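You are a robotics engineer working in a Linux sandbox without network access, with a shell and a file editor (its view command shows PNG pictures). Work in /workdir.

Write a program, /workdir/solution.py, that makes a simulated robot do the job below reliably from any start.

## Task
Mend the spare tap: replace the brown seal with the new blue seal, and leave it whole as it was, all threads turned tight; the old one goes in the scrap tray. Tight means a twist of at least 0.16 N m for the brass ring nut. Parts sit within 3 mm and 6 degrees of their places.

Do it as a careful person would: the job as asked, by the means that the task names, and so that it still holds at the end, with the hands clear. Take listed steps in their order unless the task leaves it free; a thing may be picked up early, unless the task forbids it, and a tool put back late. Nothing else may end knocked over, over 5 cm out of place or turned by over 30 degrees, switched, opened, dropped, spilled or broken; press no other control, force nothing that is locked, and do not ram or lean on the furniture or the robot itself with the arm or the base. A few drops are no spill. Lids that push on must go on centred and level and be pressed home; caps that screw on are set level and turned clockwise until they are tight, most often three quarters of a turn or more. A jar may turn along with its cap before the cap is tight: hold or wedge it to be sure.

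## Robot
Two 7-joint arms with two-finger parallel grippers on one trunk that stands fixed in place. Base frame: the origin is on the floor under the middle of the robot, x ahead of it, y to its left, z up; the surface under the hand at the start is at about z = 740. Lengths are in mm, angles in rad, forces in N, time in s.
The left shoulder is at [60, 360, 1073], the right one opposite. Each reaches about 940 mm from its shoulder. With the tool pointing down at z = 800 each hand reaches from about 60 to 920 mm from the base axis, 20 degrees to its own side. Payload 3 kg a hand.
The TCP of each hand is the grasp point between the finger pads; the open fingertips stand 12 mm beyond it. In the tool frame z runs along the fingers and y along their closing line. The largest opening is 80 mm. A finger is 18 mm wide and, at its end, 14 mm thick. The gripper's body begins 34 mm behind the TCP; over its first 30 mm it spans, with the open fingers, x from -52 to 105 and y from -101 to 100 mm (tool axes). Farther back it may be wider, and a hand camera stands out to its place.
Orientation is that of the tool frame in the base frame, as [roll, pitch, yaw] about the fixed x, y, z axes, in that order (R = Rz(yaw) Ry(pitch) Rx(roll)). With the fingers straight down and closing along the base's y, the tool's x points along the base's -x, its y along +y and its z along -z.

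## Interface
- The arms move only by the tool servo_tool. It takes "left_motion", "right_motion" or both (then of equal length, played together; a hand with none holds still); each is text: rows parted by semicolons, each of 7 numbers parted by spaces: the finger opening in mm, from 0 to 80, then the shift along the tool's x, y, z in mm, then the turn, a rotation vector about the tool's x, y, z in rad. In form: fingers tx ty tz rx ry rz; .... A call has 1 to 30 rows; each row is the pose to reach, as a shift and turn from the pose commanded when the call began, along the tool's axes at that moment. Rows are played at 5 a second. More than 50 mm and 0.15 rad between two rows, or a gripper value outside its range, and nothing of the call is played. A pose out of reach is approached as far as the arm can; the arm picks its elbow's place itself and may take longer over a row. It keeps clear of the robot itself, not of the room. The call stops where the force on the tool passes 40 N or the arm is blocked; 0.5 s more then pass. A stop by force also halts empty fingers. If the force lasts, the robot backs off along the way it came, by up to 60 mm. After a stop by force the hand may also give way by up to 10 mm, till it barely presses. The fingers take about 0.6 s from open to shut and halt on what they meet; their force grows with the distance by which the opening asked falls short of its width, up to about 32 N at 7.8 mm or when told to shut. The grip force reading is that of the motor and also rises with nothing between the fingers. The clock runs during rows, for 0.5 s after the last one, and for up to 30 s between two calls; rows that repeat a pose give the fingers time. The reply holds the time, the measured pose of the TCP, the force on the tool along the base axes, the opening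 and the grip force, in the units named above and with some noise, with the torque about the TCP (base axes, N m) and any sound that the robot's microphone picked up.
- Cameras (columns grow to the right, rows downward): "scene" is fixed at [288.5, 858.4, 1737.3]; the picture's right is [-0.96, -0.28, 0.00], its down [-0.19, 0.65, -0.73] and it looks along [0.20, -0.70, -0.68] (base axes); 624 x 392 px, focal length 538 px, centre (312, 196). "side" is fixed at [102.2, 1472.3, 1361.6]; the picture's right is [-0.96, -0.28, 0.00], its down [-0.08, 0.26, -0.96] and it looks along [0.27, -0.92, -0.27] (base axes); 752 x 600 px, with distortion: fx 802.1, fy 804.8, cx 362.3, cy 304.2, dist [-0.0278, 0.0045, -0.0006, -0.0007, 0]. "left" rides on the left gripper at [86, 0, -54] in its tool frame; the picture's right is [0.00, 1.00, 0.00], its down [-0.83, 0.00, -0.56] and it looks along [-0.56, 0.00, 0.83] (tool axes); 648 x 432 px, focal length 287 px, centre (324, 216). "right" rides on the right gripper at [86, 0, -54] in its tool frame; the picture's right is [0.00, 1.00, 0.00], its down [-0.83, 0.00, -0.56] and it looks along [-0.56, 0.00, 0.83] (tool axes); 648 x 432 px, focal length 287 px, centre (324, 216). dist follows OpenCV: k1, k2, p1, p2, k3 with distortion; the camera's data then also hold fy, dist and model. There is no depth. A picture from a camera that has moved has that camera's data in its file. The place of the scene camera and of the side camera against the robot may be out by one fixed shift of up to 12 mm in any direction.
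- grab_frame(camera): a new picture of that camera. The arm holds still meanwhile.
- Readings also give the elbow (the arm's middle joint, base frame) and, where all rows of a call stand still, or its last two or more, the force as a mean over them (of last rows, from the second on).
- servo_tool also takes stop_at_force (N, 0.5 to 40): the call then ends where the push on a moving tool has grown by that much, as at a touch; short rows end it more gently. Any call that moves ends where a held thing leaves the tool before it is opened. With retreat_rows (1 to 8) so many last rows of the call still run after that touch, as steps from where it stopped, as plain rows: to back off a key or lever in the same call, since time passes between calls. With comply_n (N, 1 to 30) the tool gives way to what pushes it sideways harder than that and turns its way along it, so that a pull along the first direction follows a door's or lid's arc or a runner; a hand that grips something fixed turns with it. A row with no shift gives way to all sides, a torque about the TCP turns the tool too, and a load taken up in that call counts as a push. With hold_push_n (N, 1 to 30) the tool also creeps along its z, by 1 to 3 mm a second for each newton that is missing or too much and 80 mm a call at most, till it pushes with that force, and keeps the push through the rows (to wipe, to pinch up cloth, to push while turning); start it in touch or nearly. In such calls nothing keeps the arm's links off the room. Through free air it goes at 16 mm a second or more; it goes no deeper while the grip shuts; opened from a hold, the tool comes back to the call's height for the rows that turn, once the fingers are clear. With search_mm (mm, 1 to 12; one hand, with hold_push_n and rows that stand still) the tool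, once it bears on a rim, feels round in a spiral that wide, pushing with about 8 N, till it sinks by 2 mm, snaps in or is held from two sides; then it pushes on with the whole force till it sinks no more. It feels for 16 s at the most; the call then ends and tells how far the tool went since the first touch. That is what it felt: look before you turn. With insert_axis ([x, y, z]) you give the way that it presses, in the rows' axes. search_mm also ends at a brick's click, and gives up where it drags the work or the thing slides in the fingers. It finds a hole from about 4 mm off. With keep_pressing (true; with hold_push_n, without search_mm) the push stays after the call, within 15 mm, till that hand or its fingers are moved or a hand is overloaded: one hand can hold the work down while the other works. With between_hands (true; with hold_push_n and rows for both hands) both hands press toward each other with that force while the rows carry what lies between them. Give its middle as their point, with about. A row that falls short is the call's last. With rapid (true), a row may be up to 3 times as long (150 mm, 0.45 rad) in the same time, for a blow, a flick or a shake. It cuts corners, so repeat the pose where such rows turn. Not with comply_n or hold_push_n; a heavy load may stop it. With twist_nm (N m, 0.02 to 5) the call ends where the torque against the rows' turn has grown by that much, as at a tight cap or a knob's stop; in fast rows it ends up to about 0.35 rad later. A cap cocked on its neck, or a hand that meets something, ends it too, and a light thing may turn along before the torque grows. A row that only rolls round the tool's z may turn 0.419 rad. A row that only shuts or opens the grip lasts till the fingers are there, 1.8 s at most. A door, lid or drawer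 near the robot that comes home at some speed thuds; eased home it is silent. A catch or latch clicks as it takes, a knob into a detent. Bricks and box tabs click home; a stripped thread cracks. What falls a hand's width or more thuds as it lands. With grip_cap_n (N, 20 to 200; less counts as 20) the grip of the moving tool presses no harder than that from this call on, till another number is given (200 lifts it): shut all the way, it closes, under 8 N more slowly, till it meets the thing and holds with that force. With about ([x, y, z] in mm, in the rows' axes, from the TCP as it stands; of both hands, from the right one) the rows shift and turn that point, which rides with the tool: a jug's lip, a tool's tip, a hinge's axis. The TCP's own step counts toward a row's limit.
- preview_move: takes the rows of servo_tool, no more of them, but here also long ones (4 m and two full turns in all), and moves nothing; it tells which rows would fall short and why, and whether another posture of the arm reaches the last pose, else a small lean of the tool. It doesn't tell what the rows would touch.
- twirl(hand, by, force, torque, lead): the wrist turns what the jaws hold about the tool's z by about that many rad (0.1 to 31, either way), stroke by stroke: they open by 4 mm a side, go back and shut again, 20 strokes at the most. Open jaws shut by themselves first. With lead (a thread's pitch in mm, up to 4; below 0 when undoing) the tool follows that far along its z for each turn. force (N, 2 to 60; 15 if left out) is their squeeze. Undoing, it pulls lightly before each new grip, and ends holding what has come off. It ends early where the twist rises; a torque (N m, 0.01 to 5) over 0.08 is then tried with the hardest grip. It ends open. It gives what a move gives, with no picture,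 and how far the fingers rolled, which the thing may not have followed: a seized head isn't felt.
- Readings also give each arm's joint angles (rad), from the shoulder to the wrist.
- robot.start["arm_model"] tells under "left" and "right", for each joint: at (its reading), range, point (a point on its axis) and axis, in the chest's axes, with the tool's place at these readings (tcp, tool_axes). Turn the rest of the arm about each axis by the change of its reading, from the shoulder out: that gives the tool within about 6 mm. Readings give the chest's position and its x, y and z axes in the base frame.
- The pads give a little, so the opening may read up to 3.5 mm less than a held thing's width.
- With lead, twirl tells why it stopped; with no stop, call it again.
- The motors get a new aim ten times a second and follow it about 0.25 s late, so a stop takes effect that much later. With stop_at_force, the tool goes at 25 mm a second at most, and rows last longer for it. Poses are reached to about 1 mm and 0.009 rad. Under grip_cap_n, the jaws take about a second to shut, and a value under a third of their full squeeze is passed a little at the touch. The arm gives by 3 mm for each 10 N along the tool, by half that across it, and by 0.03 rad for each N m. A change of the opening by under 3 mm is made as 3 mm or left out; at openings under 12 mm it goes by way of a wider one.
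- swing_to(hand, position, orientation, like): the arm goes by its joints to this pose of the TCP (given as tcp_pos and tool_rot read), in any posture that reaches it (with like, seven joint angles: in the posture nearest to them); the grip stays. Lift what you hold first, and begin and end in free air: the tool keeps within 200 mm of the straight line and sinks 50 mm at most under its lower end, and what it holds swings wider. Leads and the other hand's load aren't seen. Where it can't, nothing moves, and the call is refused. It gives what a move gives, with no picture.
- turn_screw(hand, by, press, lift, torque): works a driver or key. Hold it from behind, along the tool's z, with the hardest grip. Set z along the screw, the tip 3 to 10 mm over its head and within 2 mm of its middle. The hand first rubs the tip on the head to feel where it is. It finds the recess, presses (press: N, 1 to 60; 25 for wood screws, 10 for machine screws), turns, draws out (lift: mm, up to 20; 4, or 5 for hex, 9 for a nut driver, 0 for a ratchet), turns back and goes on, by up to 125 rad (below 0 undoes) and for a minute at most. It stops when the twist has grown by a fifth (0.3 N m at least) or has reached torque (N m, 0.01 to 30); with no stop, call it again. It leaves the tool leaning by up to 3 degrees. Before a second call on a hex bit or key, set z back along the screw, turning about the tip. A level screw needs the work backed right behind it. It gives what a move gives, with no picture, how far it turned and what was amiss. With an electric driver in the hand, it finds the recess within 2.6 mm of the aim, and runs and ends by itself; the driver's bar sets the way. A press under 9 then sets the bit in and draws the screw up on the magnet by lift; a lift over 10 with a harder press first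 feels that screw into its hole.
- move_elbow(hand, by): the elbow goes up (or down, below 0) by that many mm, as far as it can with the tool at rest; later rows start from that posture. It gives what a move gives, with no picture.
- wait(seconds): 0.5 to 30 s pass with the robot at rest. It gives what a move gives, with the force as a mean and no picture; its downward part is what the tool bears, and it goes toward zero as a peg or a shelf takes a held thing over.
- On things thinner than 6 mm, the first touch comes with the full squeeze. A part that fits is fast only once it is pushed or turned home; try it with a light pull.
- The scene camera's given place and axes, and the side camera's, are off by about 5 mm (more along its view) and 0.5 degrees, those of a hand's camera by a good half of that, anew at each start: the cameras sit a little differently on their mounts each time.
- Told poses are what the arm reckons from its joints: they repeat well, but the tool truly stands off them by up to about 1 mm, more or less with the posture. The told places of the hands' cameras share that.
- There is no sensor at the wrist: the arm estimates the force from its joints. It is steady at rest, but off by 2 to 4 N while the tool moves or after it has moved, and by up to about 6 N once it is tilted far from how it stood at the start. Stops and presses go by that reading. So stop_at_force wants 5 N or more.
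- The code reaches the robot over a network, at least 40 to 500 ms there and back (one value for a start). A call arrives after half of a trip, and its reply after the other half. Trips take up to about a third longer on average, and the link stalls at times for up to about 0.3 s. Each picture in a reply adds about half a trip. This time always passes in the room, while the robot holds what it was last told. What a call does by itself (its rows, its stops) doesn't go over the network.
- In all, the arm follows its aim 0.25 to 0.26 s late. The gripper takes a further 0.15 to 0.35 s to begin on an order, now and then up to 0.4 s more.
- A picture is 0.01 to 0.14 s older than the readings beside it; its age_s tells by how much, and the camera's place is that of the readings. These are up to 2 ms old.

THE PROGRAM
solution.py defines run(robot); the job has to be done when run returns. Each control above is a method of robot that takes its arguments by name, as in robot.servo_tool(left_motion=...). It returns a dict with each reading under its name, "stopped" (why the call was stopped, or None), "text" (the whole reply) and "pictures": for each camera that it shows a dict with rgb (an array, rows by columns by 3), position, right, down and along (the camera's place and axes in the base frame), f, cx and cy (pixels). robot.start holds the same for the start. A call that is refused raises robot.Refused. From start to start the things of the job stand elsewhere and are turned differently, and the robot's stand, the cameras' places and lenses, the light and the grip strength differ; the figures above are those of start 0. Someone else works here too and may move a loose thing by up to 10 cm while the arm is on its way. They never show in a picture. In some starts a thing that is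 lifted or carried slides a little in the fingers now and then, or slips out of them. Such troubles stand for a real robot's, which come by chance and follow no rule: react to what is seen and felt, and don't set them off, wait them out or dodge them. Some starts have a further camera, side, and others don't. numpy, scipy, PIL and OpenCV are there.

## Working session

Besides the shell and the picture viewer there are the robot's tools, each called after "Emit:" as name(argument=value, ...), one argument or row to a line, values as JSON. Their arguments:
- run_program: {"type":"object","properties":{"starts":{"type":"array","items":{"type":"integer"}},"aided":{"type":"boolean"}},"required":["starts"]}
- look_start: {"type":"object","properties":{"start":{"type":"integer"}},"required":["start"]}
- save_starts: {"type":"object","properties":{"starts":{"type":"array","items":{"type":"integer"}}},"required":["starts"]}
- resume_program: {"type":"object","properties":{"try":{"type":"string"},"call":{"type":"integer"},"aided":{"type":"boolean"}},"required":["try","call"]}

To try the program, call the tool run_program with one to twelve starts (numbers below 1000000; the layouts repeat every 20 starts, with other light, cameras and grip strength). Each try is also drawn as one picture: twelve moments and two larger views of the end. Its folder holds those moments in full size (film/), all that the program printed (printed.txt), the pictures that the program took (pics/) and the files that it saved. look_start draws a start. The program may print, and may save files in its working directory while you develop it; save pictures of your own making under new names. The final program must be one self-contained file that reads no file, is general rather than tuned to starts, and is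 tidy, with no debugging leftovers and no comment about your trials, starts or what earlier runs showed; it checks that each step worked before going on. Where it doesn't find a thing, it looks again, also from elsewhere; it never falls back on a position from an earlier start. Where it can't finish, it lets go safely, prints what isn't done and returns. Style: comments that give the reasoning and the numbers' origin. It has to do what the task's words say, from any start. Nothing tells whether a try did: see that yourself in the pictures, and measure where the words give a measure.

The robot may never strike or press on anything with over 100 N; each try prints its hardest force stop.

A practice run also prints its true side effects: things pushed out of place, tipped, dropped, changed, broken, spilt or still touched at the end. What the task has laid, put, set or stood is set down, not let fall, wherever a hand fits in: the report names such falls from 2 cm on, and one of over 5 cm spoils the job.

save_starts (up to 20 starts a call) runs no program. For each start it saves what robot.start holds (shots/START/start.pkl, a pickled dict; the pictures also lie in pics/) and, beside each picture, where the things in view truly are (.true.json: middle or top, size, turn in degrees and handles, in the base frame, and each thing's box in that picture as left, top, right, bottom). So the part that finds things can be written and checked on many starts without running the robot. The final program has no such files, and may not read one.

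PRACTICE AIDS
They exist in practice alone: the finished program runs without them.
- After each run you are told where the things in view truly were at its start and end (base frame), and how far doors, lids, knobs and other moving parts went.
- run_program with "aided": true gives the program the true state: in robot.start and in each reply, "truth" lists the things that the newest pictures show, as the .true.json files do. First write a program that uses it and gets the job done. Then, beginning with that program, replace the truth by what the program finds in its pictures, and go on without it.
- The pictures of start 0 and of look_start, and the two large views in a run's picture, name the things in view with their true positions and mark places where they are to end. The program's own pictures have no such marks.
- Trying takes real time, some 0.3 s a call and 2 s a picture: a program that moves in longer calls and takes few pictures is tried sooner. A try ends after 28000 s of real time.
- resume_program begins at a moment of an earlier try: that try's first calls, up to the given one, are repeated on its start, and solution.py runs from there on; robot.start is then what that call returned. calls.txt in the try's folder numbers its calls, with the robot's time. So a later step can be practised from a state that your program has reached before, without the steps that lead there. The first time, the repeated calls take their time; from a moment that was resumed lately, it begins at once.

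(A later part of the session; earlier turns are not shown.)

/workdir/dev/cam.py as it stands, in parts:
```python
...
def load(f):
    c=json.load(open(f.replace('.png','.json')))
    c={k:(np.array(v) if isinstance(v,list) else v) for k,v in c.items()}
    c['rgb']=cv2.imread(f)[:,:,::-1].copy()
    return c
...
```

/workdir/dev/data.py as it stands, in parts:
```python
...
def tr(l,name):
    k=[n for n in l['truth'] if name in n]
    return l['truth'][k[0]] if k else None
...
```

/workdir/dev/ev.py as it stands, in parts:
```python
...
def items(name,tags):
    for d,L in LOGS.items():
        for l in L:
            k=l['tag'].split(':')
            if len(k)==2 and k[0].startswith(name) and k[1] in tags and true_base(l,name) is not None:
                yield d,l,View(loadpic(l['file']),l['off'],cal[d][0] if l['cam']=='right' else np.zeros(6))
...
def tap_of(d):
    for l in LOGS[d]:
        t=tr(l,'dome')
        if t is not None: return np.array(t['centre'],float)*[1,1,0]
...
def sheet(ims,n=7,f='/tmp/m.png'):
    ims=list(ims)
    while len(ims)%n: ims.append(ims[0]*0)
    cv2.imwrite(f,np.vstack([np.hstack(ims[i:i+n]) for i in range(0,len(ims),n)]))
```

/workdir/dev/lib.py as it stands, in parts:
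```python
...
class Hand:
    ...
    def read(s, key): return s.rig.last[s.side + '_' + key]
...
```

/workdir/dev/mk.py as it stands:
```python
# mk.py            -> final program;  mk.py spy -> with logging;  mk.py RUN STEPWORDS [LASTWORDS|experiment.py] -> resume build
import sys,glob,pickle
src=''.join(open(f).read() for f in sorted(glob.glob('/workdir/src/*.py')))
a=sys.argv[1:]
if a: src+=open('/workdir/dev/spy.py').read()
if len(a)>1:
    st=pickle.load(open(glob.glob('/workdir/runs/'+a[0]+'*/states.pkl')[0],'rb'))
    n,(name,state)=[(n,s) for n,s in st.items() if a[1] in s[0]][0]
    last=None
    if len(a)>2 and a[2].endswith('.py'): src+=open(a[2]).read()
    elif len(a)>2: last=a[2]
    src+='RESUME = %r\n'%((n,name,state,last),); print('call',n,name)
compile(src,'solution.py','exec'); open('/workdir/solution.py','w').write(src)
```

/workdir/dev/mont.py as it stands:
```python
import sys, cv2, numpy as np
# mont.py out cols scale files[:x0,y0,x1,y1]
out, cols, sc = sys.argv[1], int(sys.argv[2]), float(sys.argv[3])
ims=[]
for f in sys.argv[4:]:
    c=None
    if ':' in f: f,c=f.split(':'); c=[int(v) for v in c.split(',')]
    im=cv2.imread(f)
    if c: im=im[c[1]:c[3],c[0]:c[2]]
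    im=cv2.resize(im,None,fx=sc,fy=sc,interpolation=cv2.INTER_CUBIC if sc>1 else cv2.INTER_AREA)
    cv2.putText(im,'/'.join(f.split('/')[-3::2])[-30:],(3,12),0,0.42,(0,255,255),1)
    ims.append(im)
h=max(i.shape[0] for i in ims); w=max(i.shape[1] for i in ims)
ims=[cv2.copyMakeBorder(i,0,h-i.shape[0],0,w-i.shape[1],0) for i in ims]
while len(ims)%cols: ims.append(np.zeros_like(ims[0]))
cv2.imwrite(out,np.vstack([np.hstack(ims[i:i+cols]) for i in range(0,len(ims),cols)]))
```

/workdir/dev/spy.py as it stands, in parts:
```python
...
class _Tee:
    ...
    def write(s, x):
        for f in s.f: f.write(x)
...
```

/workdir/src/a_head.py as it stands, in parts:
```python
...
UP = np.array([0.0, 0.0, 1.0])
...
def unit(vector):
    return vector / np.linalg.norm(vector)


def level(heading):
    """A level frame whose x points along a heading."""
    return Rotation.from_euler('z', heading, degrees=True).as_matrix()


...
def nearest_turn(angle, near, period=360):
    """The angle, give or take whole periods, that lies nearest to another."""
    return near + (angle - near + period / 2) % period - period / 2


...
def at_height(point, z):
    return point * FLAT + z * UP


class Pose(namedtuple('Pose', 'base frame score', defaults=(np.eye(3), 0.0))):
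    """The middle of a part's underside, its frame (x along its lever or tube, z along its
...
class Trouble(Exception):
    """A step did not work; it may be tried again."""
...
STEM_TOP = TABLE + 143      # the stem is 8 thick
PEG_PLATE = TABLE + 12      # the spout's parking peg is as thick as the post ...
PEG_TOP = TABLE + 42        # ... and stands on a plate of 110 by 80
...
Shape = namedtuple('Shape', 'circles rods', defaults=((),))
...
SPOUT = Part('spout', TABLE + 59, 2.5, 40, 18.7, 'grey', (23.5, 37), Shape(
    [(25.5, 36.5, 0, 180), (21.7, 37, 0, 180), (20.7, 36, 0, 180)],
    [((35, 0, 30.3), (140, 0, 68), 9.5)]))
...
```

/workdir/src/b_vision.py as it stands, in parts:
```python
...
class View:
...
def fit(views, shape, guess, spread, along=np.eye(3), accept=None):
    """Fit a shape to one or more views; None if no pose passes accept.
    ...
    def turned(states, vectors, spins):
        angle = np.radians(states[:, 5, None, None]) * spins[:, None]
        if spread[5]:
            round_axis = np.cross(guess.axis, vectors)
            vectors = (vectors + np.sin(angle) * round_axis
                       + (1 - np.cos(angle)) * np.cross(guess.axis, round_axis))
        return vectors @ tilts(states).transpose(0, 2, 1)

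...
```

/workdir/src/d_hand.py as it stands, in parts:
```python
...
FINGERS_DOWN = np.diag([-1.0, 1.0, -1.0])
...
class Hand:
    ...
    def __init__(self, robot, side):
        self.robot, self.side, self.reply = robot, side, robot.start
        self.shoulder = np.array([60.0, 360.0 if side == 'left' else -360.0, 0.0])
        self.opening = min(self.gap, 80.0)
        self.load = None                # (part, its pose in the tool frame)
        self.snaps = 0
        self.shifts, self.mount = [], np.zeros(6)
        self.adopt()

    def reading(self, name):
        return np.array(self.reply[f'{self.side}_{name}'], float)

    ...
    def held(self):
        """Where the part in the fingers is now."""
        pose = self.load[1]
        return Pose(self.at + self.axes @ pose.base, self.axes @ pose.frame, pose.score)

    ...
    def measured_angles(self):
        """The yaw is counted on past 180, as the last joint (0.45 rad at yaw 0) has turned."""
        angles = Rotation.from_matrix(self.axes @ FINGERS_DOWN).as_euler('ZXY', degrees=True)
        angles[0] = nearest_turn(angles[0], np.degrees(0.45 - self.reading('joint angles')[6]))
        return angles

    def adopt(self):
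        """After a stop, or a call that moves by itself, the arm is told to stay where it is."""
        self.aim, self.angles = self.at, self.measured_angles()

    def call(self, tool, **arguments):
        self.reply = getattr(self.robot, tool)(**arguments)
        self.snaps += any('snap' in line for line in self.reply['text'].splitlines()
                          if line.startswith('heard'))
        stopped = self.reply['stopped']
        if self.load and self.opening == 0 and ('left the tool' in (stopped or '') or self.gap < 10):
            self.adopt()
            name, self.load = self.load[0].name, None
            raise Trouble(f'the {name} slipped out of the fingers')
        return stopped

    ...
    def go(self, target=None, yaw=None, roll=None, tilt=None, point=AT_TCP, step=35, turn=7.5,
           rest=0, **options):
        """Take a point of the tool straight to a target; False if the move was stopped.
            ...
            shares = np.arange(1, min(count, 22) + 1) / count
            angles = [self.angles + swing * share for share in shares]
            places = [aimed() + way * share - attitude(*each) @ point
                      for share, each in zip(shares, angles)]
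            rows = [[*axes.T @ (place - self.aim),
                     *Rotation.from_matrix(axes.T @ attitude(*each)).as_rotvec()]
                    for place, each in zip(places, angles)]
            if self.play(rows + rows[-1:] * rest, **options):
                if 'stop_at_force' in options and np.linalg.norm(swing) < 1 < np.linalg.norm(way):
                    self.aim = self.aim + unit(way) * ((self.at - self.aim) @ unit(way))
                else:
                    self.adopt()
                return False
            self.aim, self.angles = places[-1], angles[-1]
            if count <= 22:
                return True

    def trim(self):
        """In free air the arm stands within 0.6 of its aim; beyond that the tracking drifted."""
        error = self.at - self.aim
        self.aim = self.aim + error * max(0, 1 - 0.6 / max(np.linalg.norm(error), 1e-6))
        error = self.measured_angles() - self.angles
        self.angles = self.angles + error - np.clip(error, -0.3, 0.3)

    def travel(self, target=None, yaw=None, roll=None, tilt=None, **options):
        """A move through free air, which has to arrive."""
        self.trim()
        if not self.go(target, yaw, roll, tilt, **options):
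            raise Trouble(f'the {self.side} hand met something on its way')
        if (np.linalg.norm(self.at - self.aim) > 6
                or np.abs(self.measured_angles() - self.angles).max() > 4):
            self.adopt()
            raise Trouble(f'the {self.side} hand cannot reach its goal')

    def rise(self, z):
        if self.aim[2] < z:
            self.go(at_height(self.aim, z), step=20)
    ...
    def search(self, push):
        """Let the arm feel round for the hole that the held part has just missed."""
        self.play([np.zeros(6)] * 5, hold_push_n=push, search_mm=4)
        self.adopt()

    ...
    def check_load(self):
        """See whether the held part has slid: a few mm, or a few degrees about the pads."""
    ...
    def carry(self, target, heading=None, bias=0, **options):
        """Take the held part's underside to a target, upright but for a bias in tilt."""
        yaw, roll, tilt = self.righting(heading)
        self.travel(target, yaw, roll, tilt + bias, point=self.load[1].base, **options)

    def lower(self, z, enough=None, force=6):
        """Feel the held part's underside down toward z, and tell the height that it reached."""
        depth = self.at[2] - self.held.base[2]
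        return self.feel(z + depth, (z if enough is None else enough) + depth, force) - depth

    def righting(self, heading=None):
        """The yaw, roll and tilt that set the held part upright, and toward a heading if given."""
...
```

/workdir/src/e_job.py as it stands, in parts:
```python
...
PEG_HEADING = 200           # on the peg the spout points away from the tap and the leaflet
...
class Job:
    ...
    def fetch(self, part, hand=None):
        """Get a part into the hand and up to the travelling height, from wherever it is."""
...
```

```bash
cd /workdir && for d in runs/035* runs/04[01]*; do echo "== $d"; awk '/swivel  peg2/,/swivel  pegged/' $d/out.txt | grep -E "touch|search|pegged" | cut -c1-150;  awk '/swivel  hover/,/swivel  seat/' $d/out.txt | grep -E "touch|search|seat" | cut -c1-150; done
```

```text
== runs/035_start2
== runs/035_start3
== runs/040_start4
   touch [ 707.3 -300.5  792.5] [-1.2  0.  -1.7]
   swivel  pegged   in hand [-17.54   0.5    0.5 ] tilt 2 yaw -160.0 gap 18.7 36.5
== runs/040_start5
   touch [ 707.  -301.4  793.5] [ 1.9  0.  -4. ]
   swivel  pegged   in hand [-16.95  -0.28   0.5 ] tilt 1 yaw -160.0 gap 18.6 40.4
   touch [635.4 -65.4 838.7] [-0.2  0.  -3.3]
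   swivel  seat     in hand [-17.76  -0.32  -1.3 ] tilt 1 yaw 145.0 gap 18.6 39.1
== runs/040_start6
   touch [ 757.6 -250.   793.1] [-0.3 -0.1 -1.7]
   swivel  pegged   in hand [-18.     0.81   0.1 ] tilt 1 yaw -160.0 gap 18.8 35.9
== runs/040_start7
== runs/040_start8
   touch [ 757.6 -401.2  793.7] [ 0.4 -3.7 -1. ]
   swivel  pegged   in hand [-16.64   0.05  -0.3 ] tilt 0 yaw -160.0 gap 18.8 35.8
== runs/040_start9
== runs/041_start10
   touch [ 758.  -250.9  793. ] [ 0.9  0.1 -2.3]
   swivel  pegged   in hand [-17.12   0.35   0.  ] tilt 0 yaw -160.0 gap 18.8 45.1
   touch [683.2 -13.1 838.7] [ 0.7 -0.5 -1.7]
   swivel  seat     in hand [-15.21  -0.41  -1.3 ] tilt 1 yaw 145.0 gap 18.8 45.1
== runs/041_start11
   touch [ 758.2 -401.4  793.2] [-1.2 -0.5 -2.8]
   swivel  pegged   in hand [-17.14  -0.33   0.2 ] tilt 0 yaw -160.0 gap 18.7 42.8
== runs/041_start12
== runs/041_start13
== runs/041_start14
   touch [ 707.8 -301.6  793.5] [-1.4 -0.5 -2.2]
   swivel  pegged   in hand [-16.69  -0.29   0.5 ] tilt 0 yaw -160.0 gap 18.6 34.2
   touch [633.4 -63.4 846.8] [ 0.8  1.3 -2.3]
search       t=432 [629.6 -66.1 844.7] [148.47  -0.32  -3.44] F [-3.5  1.9  4.2] gap 18.6 33.7  ['the right tool went since the first touch: [-3.6, -2
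   touch [629.6 -66.1 845. ] [-1.3  3.4 -1.1]
search       t=450 [631.6 -61.2 843.9] [144.29  -0.21  -3.9 ] F [2.1 0.9 2.5] gap 18.6 33.4  ['the right tool went since the first touch: [1.9, 4.9, -
   touch [631.5 -61.4 844.1] [ 1.2  0.9 -2.2]
search       t=468 [631.9 -57.1 843. ] [141.36   0.49  -3.78] F [ 1.6 -3.7  7.2] gap 18.9 33.4  ['the right tool went since the first touch: [0.2, 4.3
spout down   t=468 [631.9 -57.1 843. ] [141.36   0.49  -3.78] F [ 1.6 -3.7  7.2] gap 18.9 33.4  ['the right tool went since the first touch: [0.2, 4.3
   swivel  seat     in hand [-10.76   0.79  -3.  ] tilt 2 yaw 142.0 gap 18.9 33.4
== runs/041_start15
   touch [ 708.4 -300.1  792.7] [-0.2  1.1 -2.1]
   swivel  pegged   in hand [-17.77   0.96  -0.3 ] tilt 1 yaw -160.0 gap 18.5 39.9
== runs/041_start7
   touch [ 705.7 -300.7  823.1] [ 0.2 -0.6 -2.7]
search       t=252 [ 703.3 -301.   803.1] [198.8    0.21  -2.12] F [ 1.6  0.5 -1.5] gap 18.9 32.0 stopped in row 5 (right hand): it sank and bears aga
   touch [ 703.3 -300.9  803.2] [ 1.7  0.5 -2.7]
search       t=259 [ 703.2 -300.8  802.8] [198.63   0.21  -1.78] F [ 2.1  0.6 -2.3] gap 18.9 31.9 stopped in row 5 (right hand): it sank and bears aga
   touch [ 703.2 -300.7  802.9] [ 1.6  0.6 -2.8]
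search       t=266 [ 703.3 -301.   802.7] [198.68  -0.09  -1.38] F [ 2.3  1.2 -2.8] gap 18.9 31.6 stopped in row 5 (right hand): it sank and bears aga
on peg       t=266 [ 703.3 -301.   802.7] [198.68  -0.09  -1.38] F [ 2.3  1.2 -2.8] gap 18.9 31.6 stopped in row 5 (right hand): it sank and bears aga
   swivel  pegged   in hand [-16.1   -0.16   2.7 ] tilt 6 yaw -161.0 gap 18.9 31.6
== runs/041_start9awk: fatal: cannot open file `runs/035_start2/out.txt' for reading: No such file or directory
awk: fatal: cannot open file `runs/035_start2/out.txt' for reading: No such file or directory
awk: fatal: cannot open file `runs/035_start3/out.txt' for reading: No such file or directory
awk: fatal: cannot open file `runs/035_start3/out.txt' for reading: No such file or directory
```

```bash
cd /workdir && ls runs/042_start4/pics | head -40; python dev/mont.py /tmp/m.png 3 0.8 $(ls runs/042_start4/pics/*.png | sed -n '13,18p')
```

```text
000_left.json
000_left.png
000_right.json
000_right.png
000_scene.json
000_scene.png
000_side.json
000_side.png
003_right.json
003_right.png
006_right.json
006_right.png
008_right.json
008_right.png
012_right.json
012_right.png
015_right.json
015_right.png
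017_right.json
017_right.png
021_right.json
021_right.png
023_right.json
023_right.png
026_right.json
026_right.png
028_right.json
028_right.png
040_right.json
040_right.png
056_right.json
056_right.png
121_right.json
121_right.png
135_right.json
135_right.png
143_right.json
143_right.png
147_right.json
147_right.png
```

```bash
cd /workdir && grep -h -o "the force on the tool changed.*" -r runs/0[0-3]*/printed.txt runs/0[0-3]*/calls.txt 2>/dev/null | sort | uniq -c | sort -rn | head -5 | cut -c1-400; sed -n 60,75p runs/042_start4/calls.txt | cut -c1-300; python - <<'E'
import pickle
S=pickle.load(open('/workdir/shots/0/start.pkl','rb'))
for s in ('left','right'): print(S['arm_model'][s]['range'])
E
```

```text
     13 the force on the tool changed by as much as was asked; the  
      7 the force on the tool changed by as much as was asked; the 
      7 the force on the tool changed 
      6 the force on the tool changed by as much as was asked; the commanded pose now lies on the row's line, as far along as the tool got
      4 the force on the tool changed by as much as was asked; the  ['stops so far: 1, the hardest at 42 N']
60 108.6 s servo_tool
61 113.7 s servo_tool
62 117.5 s servo_tool
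63 118.7 s servo_tool
64 119.6 s servo_tool
65 121.4 s servo_tool
66 126.6 s servo_tool
67 130.4 s servo_tool
68 131.2 s servo_tool
69 133.6 s servo_tool
70 138.6 s servo_tool
71 142.4 s servo_tool
72 143.7 s servo_tool
73 144.5 s servo_tool
74 146.5 s servo_tool
75 151.6 s servo_tool
[[-2.86234, 2.86234], [-1.72788, 1.72788], [-2.86234, 2.86234], [0.10472, 3.03687], [-2.86234, 2.86234], [-0.57596, 3.12414], [-3.64774, 2.07694]]
[[-2.86234, 2.86234], [-1.72788, 1.72788], [-2.86234, 2.86234], [0.10472, 3.03687], [-2.86234, 2.86234], [-0.57596, 3.12414], [-3.64774, 2.07694]]
```

```bash
cd /workdir && python - <<'E'
import re
p='src/d_hand.py'; s=open(p).read()
s=s.replace('''        self.shifts, self.mount = [], np.zeros(6)
        self.adopt()
''','''        self.shifts, self.mount = [], np.zeros(6)
        self.angles = np.zeros(3)
        self.adopt()
''')
s=s.replace('''        """The yaw is counted on past 180, as the last joint (0.45 rad at yaw 0) has turned."""
        angles = Rotation.from_matrix(self.axes @ FINGERS_DOWN).as_euler('ZXY', degrees=True)
        angles[0] = nearest_turn(angles[0], np.degrees(0.45 - self.reading('joint angles')[6]))
''','''        """The yaw is counted on past half a turn, so that the wrist never winds up."""
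        angles = Rotation.from_matrix(self.axes @ FINGERS_DOWN).as_euler('ZXY', degrees=True)
        angles[0] = nearest_turn(angles[0], self.angles[0])
''')
s=s.replace('''        self.reply = getattr(self.robot, tool)(**arguments)
''','''        self.reply = getattr(self.robot, tool)(**arguments)
''')
s=s.replace('''                if 'stop_at_force' in options and np.linalg.norm(swing) < 1 < np.linalg.norm(way):
                    self.aim = self.aim + unit(way) * ((self.at - self.aim) @ unit(way))
                else:
                    self.adopt()
''','''                if 'stop_at_force' in options and np.linalg.norm(swing) < 1 < np.linalg.norm(way):
                    self.aim = self.aim + unit(way) * ((self.at - self.aim) @ unit(way))
                else:
                    self.adopt()
''')
s=s.replace('''    def trim(self):
        """In free air the arm stands within 0.6 of its aim; beyond that the tracking drifted."""
        error = self.at - self.aim
        self.aim = self.aim + error * max(0, 1 - 0.6 / max(np.linalg.norm(error), 1e-6))
        error = self.measured_angles() - self.angles
        self.angles = self.angles + error - np.clip(error, -0.3, 0.3)

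    def travel(self, target=None, yaw=None, roll=None, tilt=None, **options):
        """A move through free air, which has to arrive."""
        self.trim()
        if not self.go(target, yaw, roll, tilt, **options):
            raise Trouble(f'the {self.side} hand met something on its way')
        if (np.linalg.norm(self.at - self.aim) > 6
                or np.abs(self.measured_angles() - self.angles).max() > 4):
            self.adopt()
            raise Trouble(f'the {self.side} hand cannot reach its goal')
''','''    def travel(self, target=None, yaw=None, roll=None, tilt=None, **options):
        """A move through free air, which has to arrive."""
        if not self.go(target, yaw, roll, tilt, **options):
            raise Trouble(f'the {self.side} hand met something on its way')
        miss, askew = self.at - self.aim, self.measured_angles() - self.angles
        if np.linalg.norm(miss) > 8 or np.abs(askew).max() > 4:
            self.adopt()
            raise Trouble(f'the {self.side} hand cannot reach its goal')
        # The arm scatters by about 0.7 mm and 0.3 degrees; the rest is drift in the tracking.
        self.aim = self.aim + miss * max(0, 1 - 0.7 / (np.linalg.norm(miss) + 1e-6))
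        self.angles = self.angles + askew - np.clip(askew, -0.3, 0.3)
''')
open(p,'w').write(s)
E
cat > dev/x1.py <<'E'

def experiment(job, robot):
    hand = job.right; job.fetch(SPOUT)
    foot = at_height(job.peg.base, PEG_PLATE); print('peg', foot - job.tap, 'tap', job.tap)
    hand.carry(at_height(foot, STEM_TOP + 22), PEG_HEADING)
    for push, off in [(3, (2, 0)), (3, (0, 2)), (3, (-2, 0)), (4, (0, -2)), (4, (-1.5, 1.5)), (2, (1.5, 1.5)), (2, (-1.5, -1.5))]:
        hand.check_load()
        for _ in range(2): hand.carry(at_height(foot + [*off, 0], PEG_TOP + 6), PEG_HEADING)
        z = hand.lower(PEG_TOP - 8)
        hand.check_load(); t = hand.reply['time']
        if z > PEG_TOP - 4:
            hand.search(push)
        hand.check_load()
        print('push', push, off, 'touch %.1f' % z, 'after', hand.held.base - foot, 'lean %.1f' % hand.held.lean, 'tilt %.1f' % hand.angles[2], 'dt %.0f' % (hand.reply['time'] - t), (hand.reply['stopped'] or '')[30:90])
        hand.go(tilt=hand.righting()[2], point=hand.load[1].base)
        hand.go(hand.aim + (PEG_TOP + 10 - hand.held.base[2]) * UP, step=5)
E
python dev/mk.py 042_start4 "off the spout" dev/x1.py
```

```text
call 111 take off the spout
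```

Emit:
resume_program(
  try="042_start4",
  call=111,
  aided=true,
)

```text
start 4: the program ran to its end; ended at 339 s after 69 calls; force stops 0; side effects: mt spout is still touched; picture: runs/043_start4/film.png
truly, at the start (base frame, mm): foot gasket middle [685.0, -100.0, 777.0], turned -90.0 degrees; foot flange middle [685.0, -100.0, 785.0], turned -90.0 degrees; blue seal middle [585.0, 22.0, 756.0], turned -78.0 degrees; swivel spout middle [621.0, -55.0, 839.0], turned 145.0 degrees; slip ring middle [685.0, -99.0, 840.0], turned -90.0 degrees; dome cover middle [685.0, -100.0, 856.0], turned -90.0 degrees; chrome handle middle [685.0, -137.0, 887.0], turned -90.0 degrees; brown seal middle [685.0, -100.0, 795.0], turned -90.0 degrees; scrap top [755.0, 110.0, 744.0], turned -90.0 degrees; swan neck spout middle [675.0, 380.0, 810.0], turned -90.0 degrees; ring rest middle [571.0, 91.0, 746.0], turned -78.0 degrees; scrap tray middle [755.0, 110.0, 751.0], turned -90.0 degrees; blue knob middle [575.0, 390.0, 753.0], turned -90.0 degrees; clear housing middle [665.0, 480.0, 804.0], turned -90.0 degrees; clear housing middle [565.0, 480.0, 804.0], turned -90.0 degrees; clear housing middle [765.0, 480.0, 804.0], turned -90.0 degrees
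truly, at the end (base frame, mm): foot gasket middle [685.0, -100.0, 777.0], turned -90.0 degrees; foot flange middle [685.0, -100.0, 785.0], turned -90.0 degrees; blue seal middle [585.0, 22.0, 756.0], turned -78.0 degrees; swivel spout middle [693.0, -308.0, 826.0], turned -160.0 degrees; slip ring middle [536.0, -194.0, 744.0], turned -136.0 degrees; valve cartridge middle [685.0, -100.0, 853.0], turned -90.0 degrees; brass ring nut middle [536.0, -269.0, 748.0], turned -102.0 degrees; dome cover middle [535.0, -344.0, 752.0], turned -145.0 degrees; chrome handle middle [535.0, -456.0, 758.0], turned -90.0 degrees; brown seal middle [685.0, -100.0, 795.0], turned -90.0 degrees; scrap top [755.0, 110.0, 744.0], turned -90.0 degrees; leaflet middle [925.0, -122.0, 873.0], turned -90.0 degrees; clear housing middle [565.0, 480.0, 804.0], turned -90.0 degrees; clear housing middle [665.0, 480.0, 804.0], turned -90.0 degrees; blue knob middle [575.0, 390.0, 753.0], turned -90.0 degrees; swan neck spout middle [675.0, 380.0, 810.0], turned -90.0 degrees
peg [  82.8 -179.7  752. ] tap [684.4 -99.1   0. ]
push 3 (2, 0) touch 785.3 after [ 4.   3.4 23.7] lean 1.5 tilt 0.1 dt 16  it sank and bears again, or is held from two sides; the com
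push 3 (0, 2) touch 774.9 after [ 0.1  2.2 23. ] lean 0.4 tilt -1.4 dt 0 
push 3 (-2, 0) touch 774.6 after [-1.7  0.2 22.8] lean 0.4 tilt -1.4 dt 0 
push 4 (0, -2) touch 774.4 after [ 0.2 -2.3 22.5] lean 0.3 tilt -1.4 dt 0 
push 4 (-1.5, 1.5) touch 774.0 after [-1.8  1.3 22. ] lean 0.2 tilt -1.4 dt 0  the force on the tool changed by as much as was asked; the 
push 2 (1.5, 1.5) touch 774.5 after [ 1.8  1.8 22.5] lean 0.2 tilt -1.4 dt 0 
push 2 (-1.5, -1.5) touch 774.3 after [-1.7 -1.3 22.3] lean 0.2 tilt -1.4 dt 0 
t=339 calls=180
```

```bash
cd /workdir && cut -c1-200 runs/043_start4/trace.txt | sed -n 8,70p | sed 's/experiment\///'; python dev/mont.py /tmp/m.png 3 0.8 $(ls runs/043_start4/pics/*.png | tail -21 | head -9)
```

```text
     load spout moved [ 0. -0.  0.] axis [0.  0.4] head 146.1 score 0.20 base z 799.3 ERR [0.3 0.5 2.3] true tilt 3 yaw 146.0
119 fetch/lift_spout r t243 [-51.3  34.7 842.7] [145.9  -0.    0.1] F [-0.2  0.5 -3.2] Tz -0.11 gap 18.7   
120 fetch/lift_spout r t246 [-51.3  34.5 901.6] [145.9  -0.    0.2] F [ 0.9 -0.4 -3.6] Tz -0.11 gap 18.7   
121 fetch/lift_spout/rise r t247 [-51.3  34.1 945. ] [145.9  -0.1   0.2] F [ 1.1 -1.2 -4.4] Tz -0.02 gap 18.7   
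peg [  82.8 -179.7  752. ] tap [684.4 -99.1   0. ]
122 carry/travel r t250 [  23.6 -201.1  945.2] [-160.5    0.3    0.4] F [-0.1  1.4 -1.1] Tz -0.08 gap 18.7   
123 _cl/check_load/view PIC right
     load spout moved [-1.3 -0.7  0.4] axis [ 1.1 -0.1] head -160.1 score 0.71 base z 905.4 ERR [-0.9 -0.3  2.4] true tilt 3 yaw -160.0
124 carry/travel r t252 [  27.2 -200.   829.7] [-160.4    0.3   -0.4] F [-0.7  2.1 -0.9] Tz -0.15 gap 18.7   
125 carry/travel r t253 [  27.1 -200.5  829.4] [-160.4    0.3   -0.4] F [-0.9  1.6 -1.1] Tz -0.15 gap 18.7   
126 lower/feel r t254 [  26.7 -201.2  826.8] [-160.6    0.4    0. ] F [-0.1 -1.6 -2.9] Tz -0.16 gap 18.7 {'stop_at_force': 6} r3 the force on the tool changed by as much as was asked; the c
127 lower/feel r t255 [  26.8 -201.2  826. ] [-160.6    0.1   -0.3] F [-0.2  1.5 -0.3] Tz -0.15 gap 18.7 {'stop_at_force': 6} r2 the force on the tool changed by as much as was asked; the c
128 _cl/check_load/view PIC right
     load spout moved [-0.3  0.5  1.2] axis [ 1.1 -0. ] head -161.0 score 0.67 base z 786.7 ERR [-0.8 -1.   3.7] true tilt 4 yaw -161.0
129 search r t271 [  27.4 -197.3  814.6] [-160.6    0.1    0.1] F [-0.5 -1.7 -2.1] Tz -0.14 gap 18.7 {'hold_push_n': 3, 'search_mm': 4} r5 it sank and bears again, or is held from two sides
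130 _cl/check_load/view PIC right
     load spout moved [0. 0. 0.] axis [ 1.5 -0. ] head -161.0 score 0.21 base z 775.7 ERR [-0.7 -1.   7.7] true tilt 19 yaw -161.0
push 3 (2, 0) touch 785.3 after [ 4.   3.4 23.7] lean 1.5 tilt 0.1 dt 16  it sank and bears again, or is held from two sides; the com
131 experiment r t273 [  28.4 -196.1  817. ] [-160.6    0.2   -1.2] F [ 0.1  0.9 -3.3] Tz -0.2 gap 18.7   
132 experiment r t275 [  28.3 -197.3  831.3] [-160.6    0.2   -1.2] F [ 0.1  3.1 -2.5] Tz -0.13 gap 18.7   
133 _cl/check_load/view PIC right
     load spout moved [0. 0. 0.] axis [ 0.2 -0.1] head -161.0 score 0.21 base z 791.0 ERR [-0.6 -0.7  6. ] true tilt 17 yaw -161.0
134 carry/travel r t277 [  25.4 -199.   828.4] [-159.6    0.2   -1.2] F [-0.7  1.1 -2.8] Tz -0.11 gap 18.7   
135 carry/travel r t278 [  25.4 -199.2  828.4] [-159.6    0.2   -1.2] F [-0.7  1.2 -2.9] Tz -0.1 gap 18.7   
136 lower/feel r t280 [  24.6 -199.3  815.2] [-159.6    0.2   -1. ] F [ 0.8 -0.4  1.3] Tz 0.1 gap 18.7 {'stop_at_force': 6}  
137 _cl/check_load/view PIC right
     load spout moved [0. 0. 0.] axis [ 0.3 -0.1] head -160.0 score 0.11 base z 775.0 ERR [-0.1 -0.6  7. ] true tilt 18 yaw -160.0
138 _cl/check_load/view PIC right
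     load spout moved [0. 0. 0.] axis [ 0.3 -0.1] head -160.0 score 0.17 base z 775.0 ERR [-0.1 -0.6  7. ] true tilt 18 yaw -160.0
push 3 (0, 2) touch 774.9 after [ 0.1  2.2 23. ] lean 0.4 tilt -1.4 dt 0 
139 experiment r t284 [  24.7 -199.3  815.3] [-159.6    0.2   -1. ] F [ 1.  -0.5  0.7] Tz 0.09 gap 18.7   
140 experiment r t285 [  24.4 -199.2  830.9] [-159.6    0.2   -1.2] F [ 1.8 -0.3 -2.5] Tz 0.01 gap 18.7   
141 _cl/check_load/view PIC right
     load spout moved [0. 0. 0.] axis [ 0.2 -0.1] head -160.0 score 0.17 base z 790.6 ERR [ 0.2 -0.8  6.6] true tilt 18 yaw -160.0
142 carry/travel r t288 [  22.5 -201.2  828.7] [-159.6    0.2   -1.2] F [ 0.9  0.3 -1. ] Tz 0.04 gap 18.7   
143 carry/travel r t289 [  22.5 -201.1  828.8] [-159.6    0.2   -1.2] F [ 0.9  0.3 -1. ] Tz 0.04 gap 18.7   
144 lower/feel r t290 [  22.7 -201.3  814.9] [-159.6    0.2   -1. ] F [-0.1  0.3  0.1] Tz 0.06 gap 18.7 {'stop_at_force': 6}  
145 _cl/check_load/view PIC right
     load spout moved [0. 0. 0.] axis [ 0.4 -0.1] head -160.0 score 0.17 base z 774.8 ERR [-0.2 -0.6  6.8] true tilt 18 yaw -160.0
146 _cl/check_load/view PIC right
     load spout moved [0. 0. 0.] axis [ 0.4 -0.1] head -160.0 score 0.12 base z 774.8 ERR [-0.2 -0.6  6.8] true tilt 18 yaw -160.0
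push 3 (-2, 0) touch 774.6 after [-1.7  0.2 22.8] lean 0.4 tilt -1.4 dt 0 
147 experiment r t295 [  22.6 -201.4  814.9] [-159.6    0.2   -1.1] F [-0.1  0.3  0. ] Tz 0.04 gap 18.7   
148 experiment r t296 [  22.5 -201.2  832. ] [-159.6    0.2   -1.2] F [ 1.8 -0.5 -3.4] Tz -0.06 gap 18.7   
149 _cl/check_load/view PIC right
     load spout moved [0. 0. 0.] axis [ 0.2 -0.1] head -160.0 score 0.20 base z 791.7 ERR [ 0.1 -0.8  6.7] true tilt 18 yaw -160.0
150 carry/travel r t299 [  24.8 -203.5  828.7] [-159.6    0.2   -1.2] F [ 0.   1.5 -1.3] Tz 0.02 gap 18.7   
151 carry/travel r t300 [  24.8 -203.4  828.8] [-159.6    0.2   -1.2] F [ 0.1  1.5 -1.4] Tz 0.02 gap 18.7   
152 lower/feel r t302 [  24.7 -203.8  814.7] [-159.6    0.2   -1.1] F [ 0.3 -1.4 -0.1] Tz -0.09 gap 18.7 {'stop_at_force': 6}  
153 _cl/check_load/view PIC right
     load spout moved [0. 0. 0.] axis [ 0.3 -0.1] head -160.0 score 0.17 base z 774.5 ERR [-0.3 -1.1  7.5] true tilt 19 yaw -160.0
154 _cl/check_load/view PIC right
     load spout moved [0. 0. 0.] axis [ 0.3 -0.1] head -160.0 score 0.17 base z 774.5 ERR [-0.3 -1.1  7.5] true tilt 19 yaw -160.0
push 4 (0, -2) touch 774.4 after [ 0.2 -2.3 22.5] lean 0.3 tilt -1.4 dt 0 
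155 experiment r t306 [  24.7 -203.9  814.7] [-159.6    0.2   -1.1] F [ 0.8 -1.1 -0.7] Tz -0.08 gap 18.7   
156 experiment r t307 [  24.8 -203.2  832.3] [-159.6    0.2   -1.2] F [ 1.6  0.9 -3. ] Tz -0.12 gap 18.7   
157 _cl/check_load/view PIC right
     load spout moved [0. 0. 0.] axis [ 0.2 -0.1] head -160.0 score 0.17 base z 792.0 ERR [-0.2 -0.7  7. ] true tilt 19 yaw -160.0
158 carry/travel r t310 [  22.9 -199.9  828.5] [-159.6    0.2   -1.2] F [ 1.  -0.8 -2.7] Tz -0.04 gap 18.7   
159 carry/travel r t311 [  22.9 -199.7  828.6] [-159.6    0.2   -1.2] F [ 1.  -1.1 -2.8] Tz -0.04 gap 18.7   
160 lower/feel r t313 [  22.8 -200.1  814.3] [-159.6    0.2   -1.2] F [-1.2  0.8 -0.4] Tz 0.03 gap 18.7 {'stop_at_force': 6} r5 the force on the tool changed by as much as was asked; the co
161 _cl/check_load/view PIC right
     load spout moved [0. 0. 0.] axis [ 0.2 -0.1] head -160.0 score 0.09 base z 774.0 ERR [-0.2 -0.8  7. ] true tilt 19 yaw -160.0
```

View /tmp/m.png

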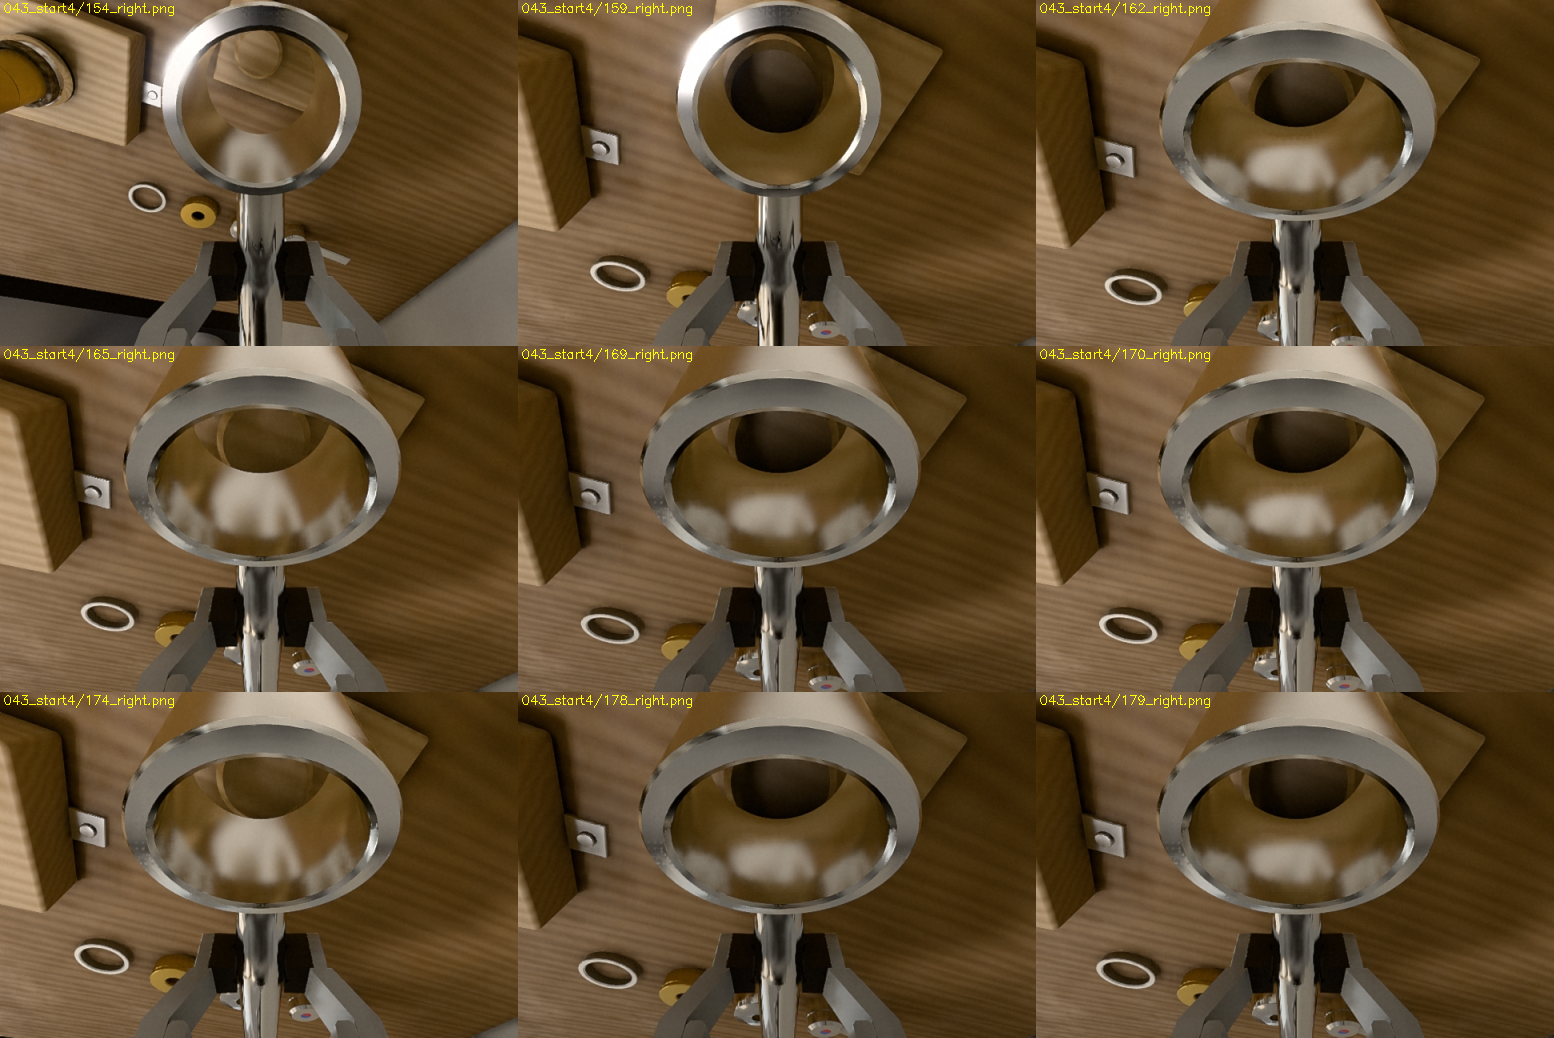

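```bash
cd /workdir && cat dev/data.py | head -40; python - <<'E'
import json,glob
for k in (0,1,2,3):
    t=json.load(open(f'/workdir/shots/{k}/pics/000_scene.true.json'))
    t=t.get('things',t) if isinstance(t,dict) else t
    for x in t:
        if 'swivel' in x['name'] or 'dome' in x['name']: print({a:b for a,b in x.items() if a!='box'})
E
cat > /tmp/t1.py <<'E'
exec(open('/workdir/dev/ev.py').read())
for d,l,v in items('swivel',('above','grip','lifted','pegged','parked','done')):
    t=tr(l,'swivel'); tap=tap_of(d); c=np.array(t['centre'],float)
    ref=tap+([80,-180,0] if l['tag'].split(':')[1] in('pegged','parked') else 0)
    print(d[-12:],l['tag'],np.round(level(t['yaw']).T@(c-ref),1),t['tilt'])
E
python /tmp/t1.py | head -50
```

```text
import pickle,glob,json,cv2,numpy as np
from scipy.spatial.transform import Rotation as Rot
np.set_printoptions(precision=2, suppress=True, linewidth=200)
def loadpic(f):
    c=json.load(open(f.replace('.png','.json')))
    c={k:(np.array(v) if isinstance(v,list) else v) for k,v in c.items()}
    c['rgb']=cv2.imread(f)[:,:,::-1].copy(); return c
def run(d):
    log=pickle.load(open(d+'/log.pkl','rb'))
    fs=sorted((f for f in glob.glob(d+'/pics/*.png') if not f.split('/')[-1].startswith('000')),key=lambda f:int(f.split('/')[-1].split('_')[0]))[-len(log):]
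    for f,l in zip(fs,log):
        l['file']=f
        if l['cam'] in('left','right'):
            l['at']=np.array(l['read'][l['cam']+'_tcp_pos']); l['axes']=Rot.from_euler('xyz',l['read'][l['cam']+'_tool_rot']).as_matrix(); l['gap']=l['read'][l['cam']+'_finger_gap']
    return log
def tr(l,name):
    k=[n for n in l['truth'] if name in n]
    return l['truth'][k[0]] if k else None
RUNS=[d for d in sorted(glob.glob('/workdir/runs/03[5]_*')+glob.glob('/workdir/runs/04[01]_*')) if len(glob.glob(d+'/pics/*.png'))>15]
def fixed(L):
    """attach pictures, with the told camera place moved into the frame of the TCP readings"""
    for cam in('left','right'):
        ls=[l for l in L if l['cam']==cam]
        for l in ls: l['meta']=json.load(open(l['file'].replace('.png','.json')))
        if not ls: continue
        off=np.mean([np.array(l['meta']['position'])-l['at']-l['axes']@[86.2,0,-54] for l in ls[:8]],0)
        for l in ls: l['off']=off
    return L
def pic(l):
    p=loadpic(l['file']); p['position']=p['position']-l.get('off',0); return p
{'name': 'swivel spout', 'centre': [621.0, 45.0, 839.0], 'size': [207.0, 51.0, 83.0], 'yaw': 145.0, 'tilt': 1, 'foot_top_z': [796.0, 883.0]}
{'name': 'dome cover', 'centre': [685.0, 0.0, 856.0], 'size': [57.0, 57.0, 24.0], 'yaw': -90.0, 'tilt': 0, 'foot_top_z': [844.0, 868.0]}
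{'name': 'swivel spout', 'centre': [621.0, -5.0, 839.0], 'size': [207.0, 51.0, 83.0], 'yaw': 145.0, 'tilt': 1, 'foot_top_z': [796.0, 883.0]}
{'name': 'dome cover', 'centre': [685.0, -50.0, 856.0], 'size': [57.0, 57.0, 24.0], 'yaw': -90.0, 'tilt': 0, 'foot_top_z': [844.0, 868.0]}
{'name': 'swivel spout', 'centre': [621.0, -155.0, 839.0], 'size': [207.0, 51.0, 83.0], 'yaw': 145.0, 'tilt': 1, 'foot_top_z': [796.0, 883.0]}
{'name': 'dome cover', 'centre': [685.0, -200.0, 856.0], 'size': [57.0, 57.0, 24.0], 'yaw': -90.0, 'tilt': 0, 'foot_top_z': [844.0, 868.0]}
{'name': 'swivel spout', 'centre': [621.0, 45.0, 839.0], 'size': [207.0, 51.0, 83.0], 'yaw': 145.0, 'tilt': 1, 'foot_top_z': [796.0, 883.0]}
{'name': 'dome cover', 'centre': [685.0, 0.0, 856.0], 'size': [57.0, 57.0, 24.0], 'yaw': -90.0, 'tilt': 0, 'foot_top_z': [844.0, 868.0]}
s/035_start2 swivel:above [ 78.5  -0.1 838. ] 2
s/035_start2 swivel:grip [ 79.1   0.4 838. ] 2
s/035_start2 swivel:lifted [ 79.1  -1.  945. ] 1
s/035_start2 swivel:pegged [ 77.5  -0.5 793. ] 1
s/035_start2 swivel:parked [ 79.7  -0.3 791. ] 3
s/035_start3 swivel:above [ 78.5  -0.1 838. ] 2
s/035_start3 swivel:grip [ 79.3   0.4 838. ] 2
s/035_start3 swivel:lifted [ 78.5  -0.1 945. ] 0
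s/035_start3 swivel:pegged [ 79.7  -0.3 799. ] 4
s/040_start4 swivel:above [ 79.1  -1.  839. ] 2
s/040_start4 swivel:grip [ 78.5  -0.1 839. ] 2
s/040_start4 swivel:lifted [ 79.3   0.4 945. ] 0
s/040_start4 swivel:pegged [ 78.8   0.1 792. ] 2
s/040_start4 swivel:parked [ 78.4  -0.9 791. ] 3
s/040_start5 swivel:above [ 78.5  -0.1 838. ] 2
s/040_start5 swivel:grip [ 79.3   0.4 838. ] 2
s/040_start5 swivel:lifted [ 78.5  -0.1 945. ] 0
s/040_start5 swivel:pegged [ 78.8   0.1 793. ] 1
s/040_start5 swivel:parked [ 79.4  -1.2 791. ] 3
s/040_start5 swivel:done [ 79.1   0.4 838. ] 3
s/040_start6 swivel:above [ 78.5  -0.1 838. ] 2
s/040_start6 swivel:grip [ 78.5  -0.1 838. ] 2
s/040_start6 swivel:lifted [ 79.3   0.4 945. ] 0
s/040_start6 swivel:pegged [ 78.8   0.1 793. ] 1
s/040_start6 swivel:parked [ 79.4   0.2 791. ] 3
s/040_start8 swivel:above [ 78.5  -0.1 838. ] 2
s/040_start8 swivel:grip [ 78.5  -0.1 838. ] 2
s/040_start8 swivel:lifted [ 79.3   0.4 944. ] 0
s/040_start8 swivel:pegged [ 77.8   0.4 794. ] 0
s/040_start8 swivel:parked [ 78.8   0.1 791. ] 3
/041_start10 swivel:above [ 78.5  -0.1 838. ] 2
/041_start10 swivel:grip [ 79.3   0.4 838. ] 2
/041_start10 swivel:lifted [ 78.5  -0.1 945. ] 0
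/041_start10 swivel:pegged [ 77.8   0.4 793. ] 0
/041_start10 swivel:parked [ 79.4   0.2 791. ] 3
/041_start10 swivel:done [ 79.6  -0.4 838. ] 2
/041_start11 swivel:above [ 78.5  -0.1 838. ] 2
/041_start11 swivel:grip [ 78.5  -0.1 838. ] 2
/041_start11 swivel:lifted [ 79.3   0.4 945. ] 1
/041_start11 swivel:pegged [ 77.8   0.4 793. ] 0
/041_start11 swivel:parked [ 78.8   0.1 791. ] 3
/041_start12 swivel:above [ 78.5  -0.1 838. ] 2
/041_start12 swivel:grip [ 79.1  -1.  838. ] 2
/041_start14 swivel:above [ 78.5  -0.1 838. ] 2
/041_start14 swivel:grip [ 78.5  -0.1 838. ] 2
/041_start14 swivel:lifted [ 78.5  -0.1 945. ] 0
/041_start14 swivel:pegged [ 77.8   0.4 793. ] 0
/041_start14 swivel:parked [ 78.8   0.1 791. ] 3
/041_start14 swivel:done [ 79.   -0.4 846. ] 2
/041_start15 swivel:above [ 78.5  -0.1 838. ] 2
```

```bash
cd /workdir && cat > /tmp/t2.py <<'E'
exec(open('/workdir/dev/ev.py').read())
def tp(l):
    t=tr(l,'swivel'); F=level(t['yaw'])@Rotation.from_euler('y',t['tilt'],degrees=True).as_matrix()
    return Pose(np.array(t['centre'],float)-F@[78,0,41.5],F)
D=list(items('swivel',('grip','lifted','carried','peg1','peg2','pegged','regrip','lifted2','back','hover','seat')))
print(len(D))
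C=SPOUT.shape.circles; Rr=SPOUT.shape.rods
shapes={'old':SPOUT.shape,'bot':Shape(C+[(20.7,0,100,180)],Rr),'bot2':Shape([(25.5,36.5,0,180),(20.7,36,0,180),(20.7,0,100,180)],Rr),'norod':Shape(C+[(20.7,0,100,180)])}
import collections
for name,sh in shapes.items():
    R=collections.defaultdict(list)
    for d,l,v in D:
        p=tp(l); A=level(p.heading)
        f=fit([v],sh,p,(3,2,4,2,6,4 if sh.rods else 0),A)
        tag=l['tag'].split(':')[1]; tag={'lifted':'free','carried':'free','peg1':'free','lifted2':'free','back':'free','peg2':'over peg','hover':'over post'}.get(tag,tag)
        R[tag].append([*(A.T@(f.base-p.base)),*np.degrees(A.T@(f.axis-p.axis))[:2],f.score])
    print(name)
    for k,r in R.items(): r=np.array(r); print('  %-10s'%k,len(r),np.median(r,0),r.std(0))
sheet([cv2.resize(v.rgb[:300,174:474,::-1].astype(np.uint8),(300,300)) for d,l,v in D if l['tag'].split(':')[1] in('grip','peg2','pegged','hover','seat')][:25],5)
E
python /tmp/t2.py
```

```text
87
old
  grip       13 [ 3.8  -0.02  2.65 -4.55 -0.11  0.25] [3.31 0.9  2.46 4.48 0.33 0.06]
  free       41 [ 0.3  -0.12 -1.18 -0.1   0.24  0.73] [0.67 0.87 1.11 0.67 0.33 0.04]
  over peg   11 [ 0.6  -0.44 -1.09 -0.23  0.26  0.73] [0.59 0.76 0.99 0.47 0.23 0.03]
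  pegged     11 [ 0.15 -0.25 -1.09 -0.34  0.26  0.71] [0.7  0.91 0.92 0.4  0.27 0.03]
  regrip     4 [ 0.48 -0.21 -1.15 -0.26  0.1   0.71] [0.27 0.93 0.6  0.37 0.25 0.04]
  over post  4 [ 1.74 -0.13 -3.19 -0.96  0.16  0.67] [0.6  0.39 0.93 0.81 0.61 0.06]
  seat       3 [ 3.11  0.46  1.39 -4.68 -0.4   0.25] [0.51 0.4  0.24 0.84 0.45 0.03]
bot
  grip       13 [ 2.65 -0.2   3.82 -3.94  0.09  0.22] [2.36 0.65 2.22 3.12 0.28 0.05]
  free       41 [ 0.93 -0.06 -1.34 -1.21  0.15  0.69] [0.69 0.85 1.13 0.8  0.34 0.05]
  over peg   11 [ 1.1  -0.51 -1.   -1.05  0.26  0.7 ] [0.66 0.75 0.95 0.38 0.23 0.03]
  pegged     11 [ 0.12 -0.28 -1.1  -0.24  0.29  0.64] [0.71 0.9  0.9  0.42 0.23 0.03]
  regrip     4 [ 0.5  -0.24 -1.16 -0.29  0.12  0.63] [0.29 0.93 0.61 0.39 0.29 0.03]
  over post  4 [ 2.78 -0.25 -3.49 -3.13  0.33  0.68] [0.81 0.3  1.07 0.78 0.38 0.05]
  seat       3 [ 3.14  0.21  0.24 -5.16  0.09  0.21] [1.09 0.01 0.06 1.62 0.2  0.02]
bot2
  grip       13 [ 2.24  0.03  0.9  -2.72  0.04  0.23] [2.65 0.99 1.93 3.97 0.29 0.05]
  free       41 [ 1.11 -0.1  -1.32 -1.6   0.12  0.68] [0.78 0.83 1.19 0.72 0.27 0.05]
  over peg   11 [ 1.15 -0.5  -1.24 -1.53  0.35  0.68] [0.65 0.75 1.02 0.55 0.31 0.04]
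  pegged     11 [ 0.19 -0.19 -1.18 -0.37  0.14  0.58] [0.65 0.89 0.91 0.65 0.27 0.02]
  regrip     4 [ 0.52 -0.17 -1.23 -0.54  0.24  0.59] [0.29 0.85 0.61 0.28 0.21 0.03]
  over post  4 [ 2.79 -0.26 -3.58 -3.3   0.23  0.69] [0.83 0.34 1.05 0.7  0.14 0.03]
  seat       3 [ 1.34  0.15  0.28 -1.88  0.2   0.22] [2.54 0.52 3.2  3.63 0.28 0.02]
norod
  grip       13 [ 2.73  0.11  3.02 -4.17  0.    0.22] [2.06 0.81 2.18 3.16 0.34 0.06]
  free       41 [ 0.95 -0.03 -1.47 -1.27  0.16  0.72] [0.65 0.83 1.13 0.68 0.26 0.05]
  over peg   11 [ 1.12 -0.5  -1.19 -1.21  0.4   0.72] [0.64 0.75 0.97 0.59 0.42 0.04]
  pegged     11 [ 0.14 -0.26 -1.1  -0.27  0.28  0.66] [0.72 0.9  0.9  0.42 0.22 0.03]
  regrip     4 [ 0.6  -0.24 -1.17 -0.43  0.1   0.65] [0.31 0.94 0.64 0.4  0.3  0.05]
  over post  4 [ 2.21 -0.23 -3.1  -2.43  0.21  0.71] [0.71 0.36 1.02 1.04 0.13 0.05]
  seat       3 [ 2.23 -0.    0.34 -3.21  0.46  0.23] [2.22 0.32 0.68 3.51 0.48 0.02]
```

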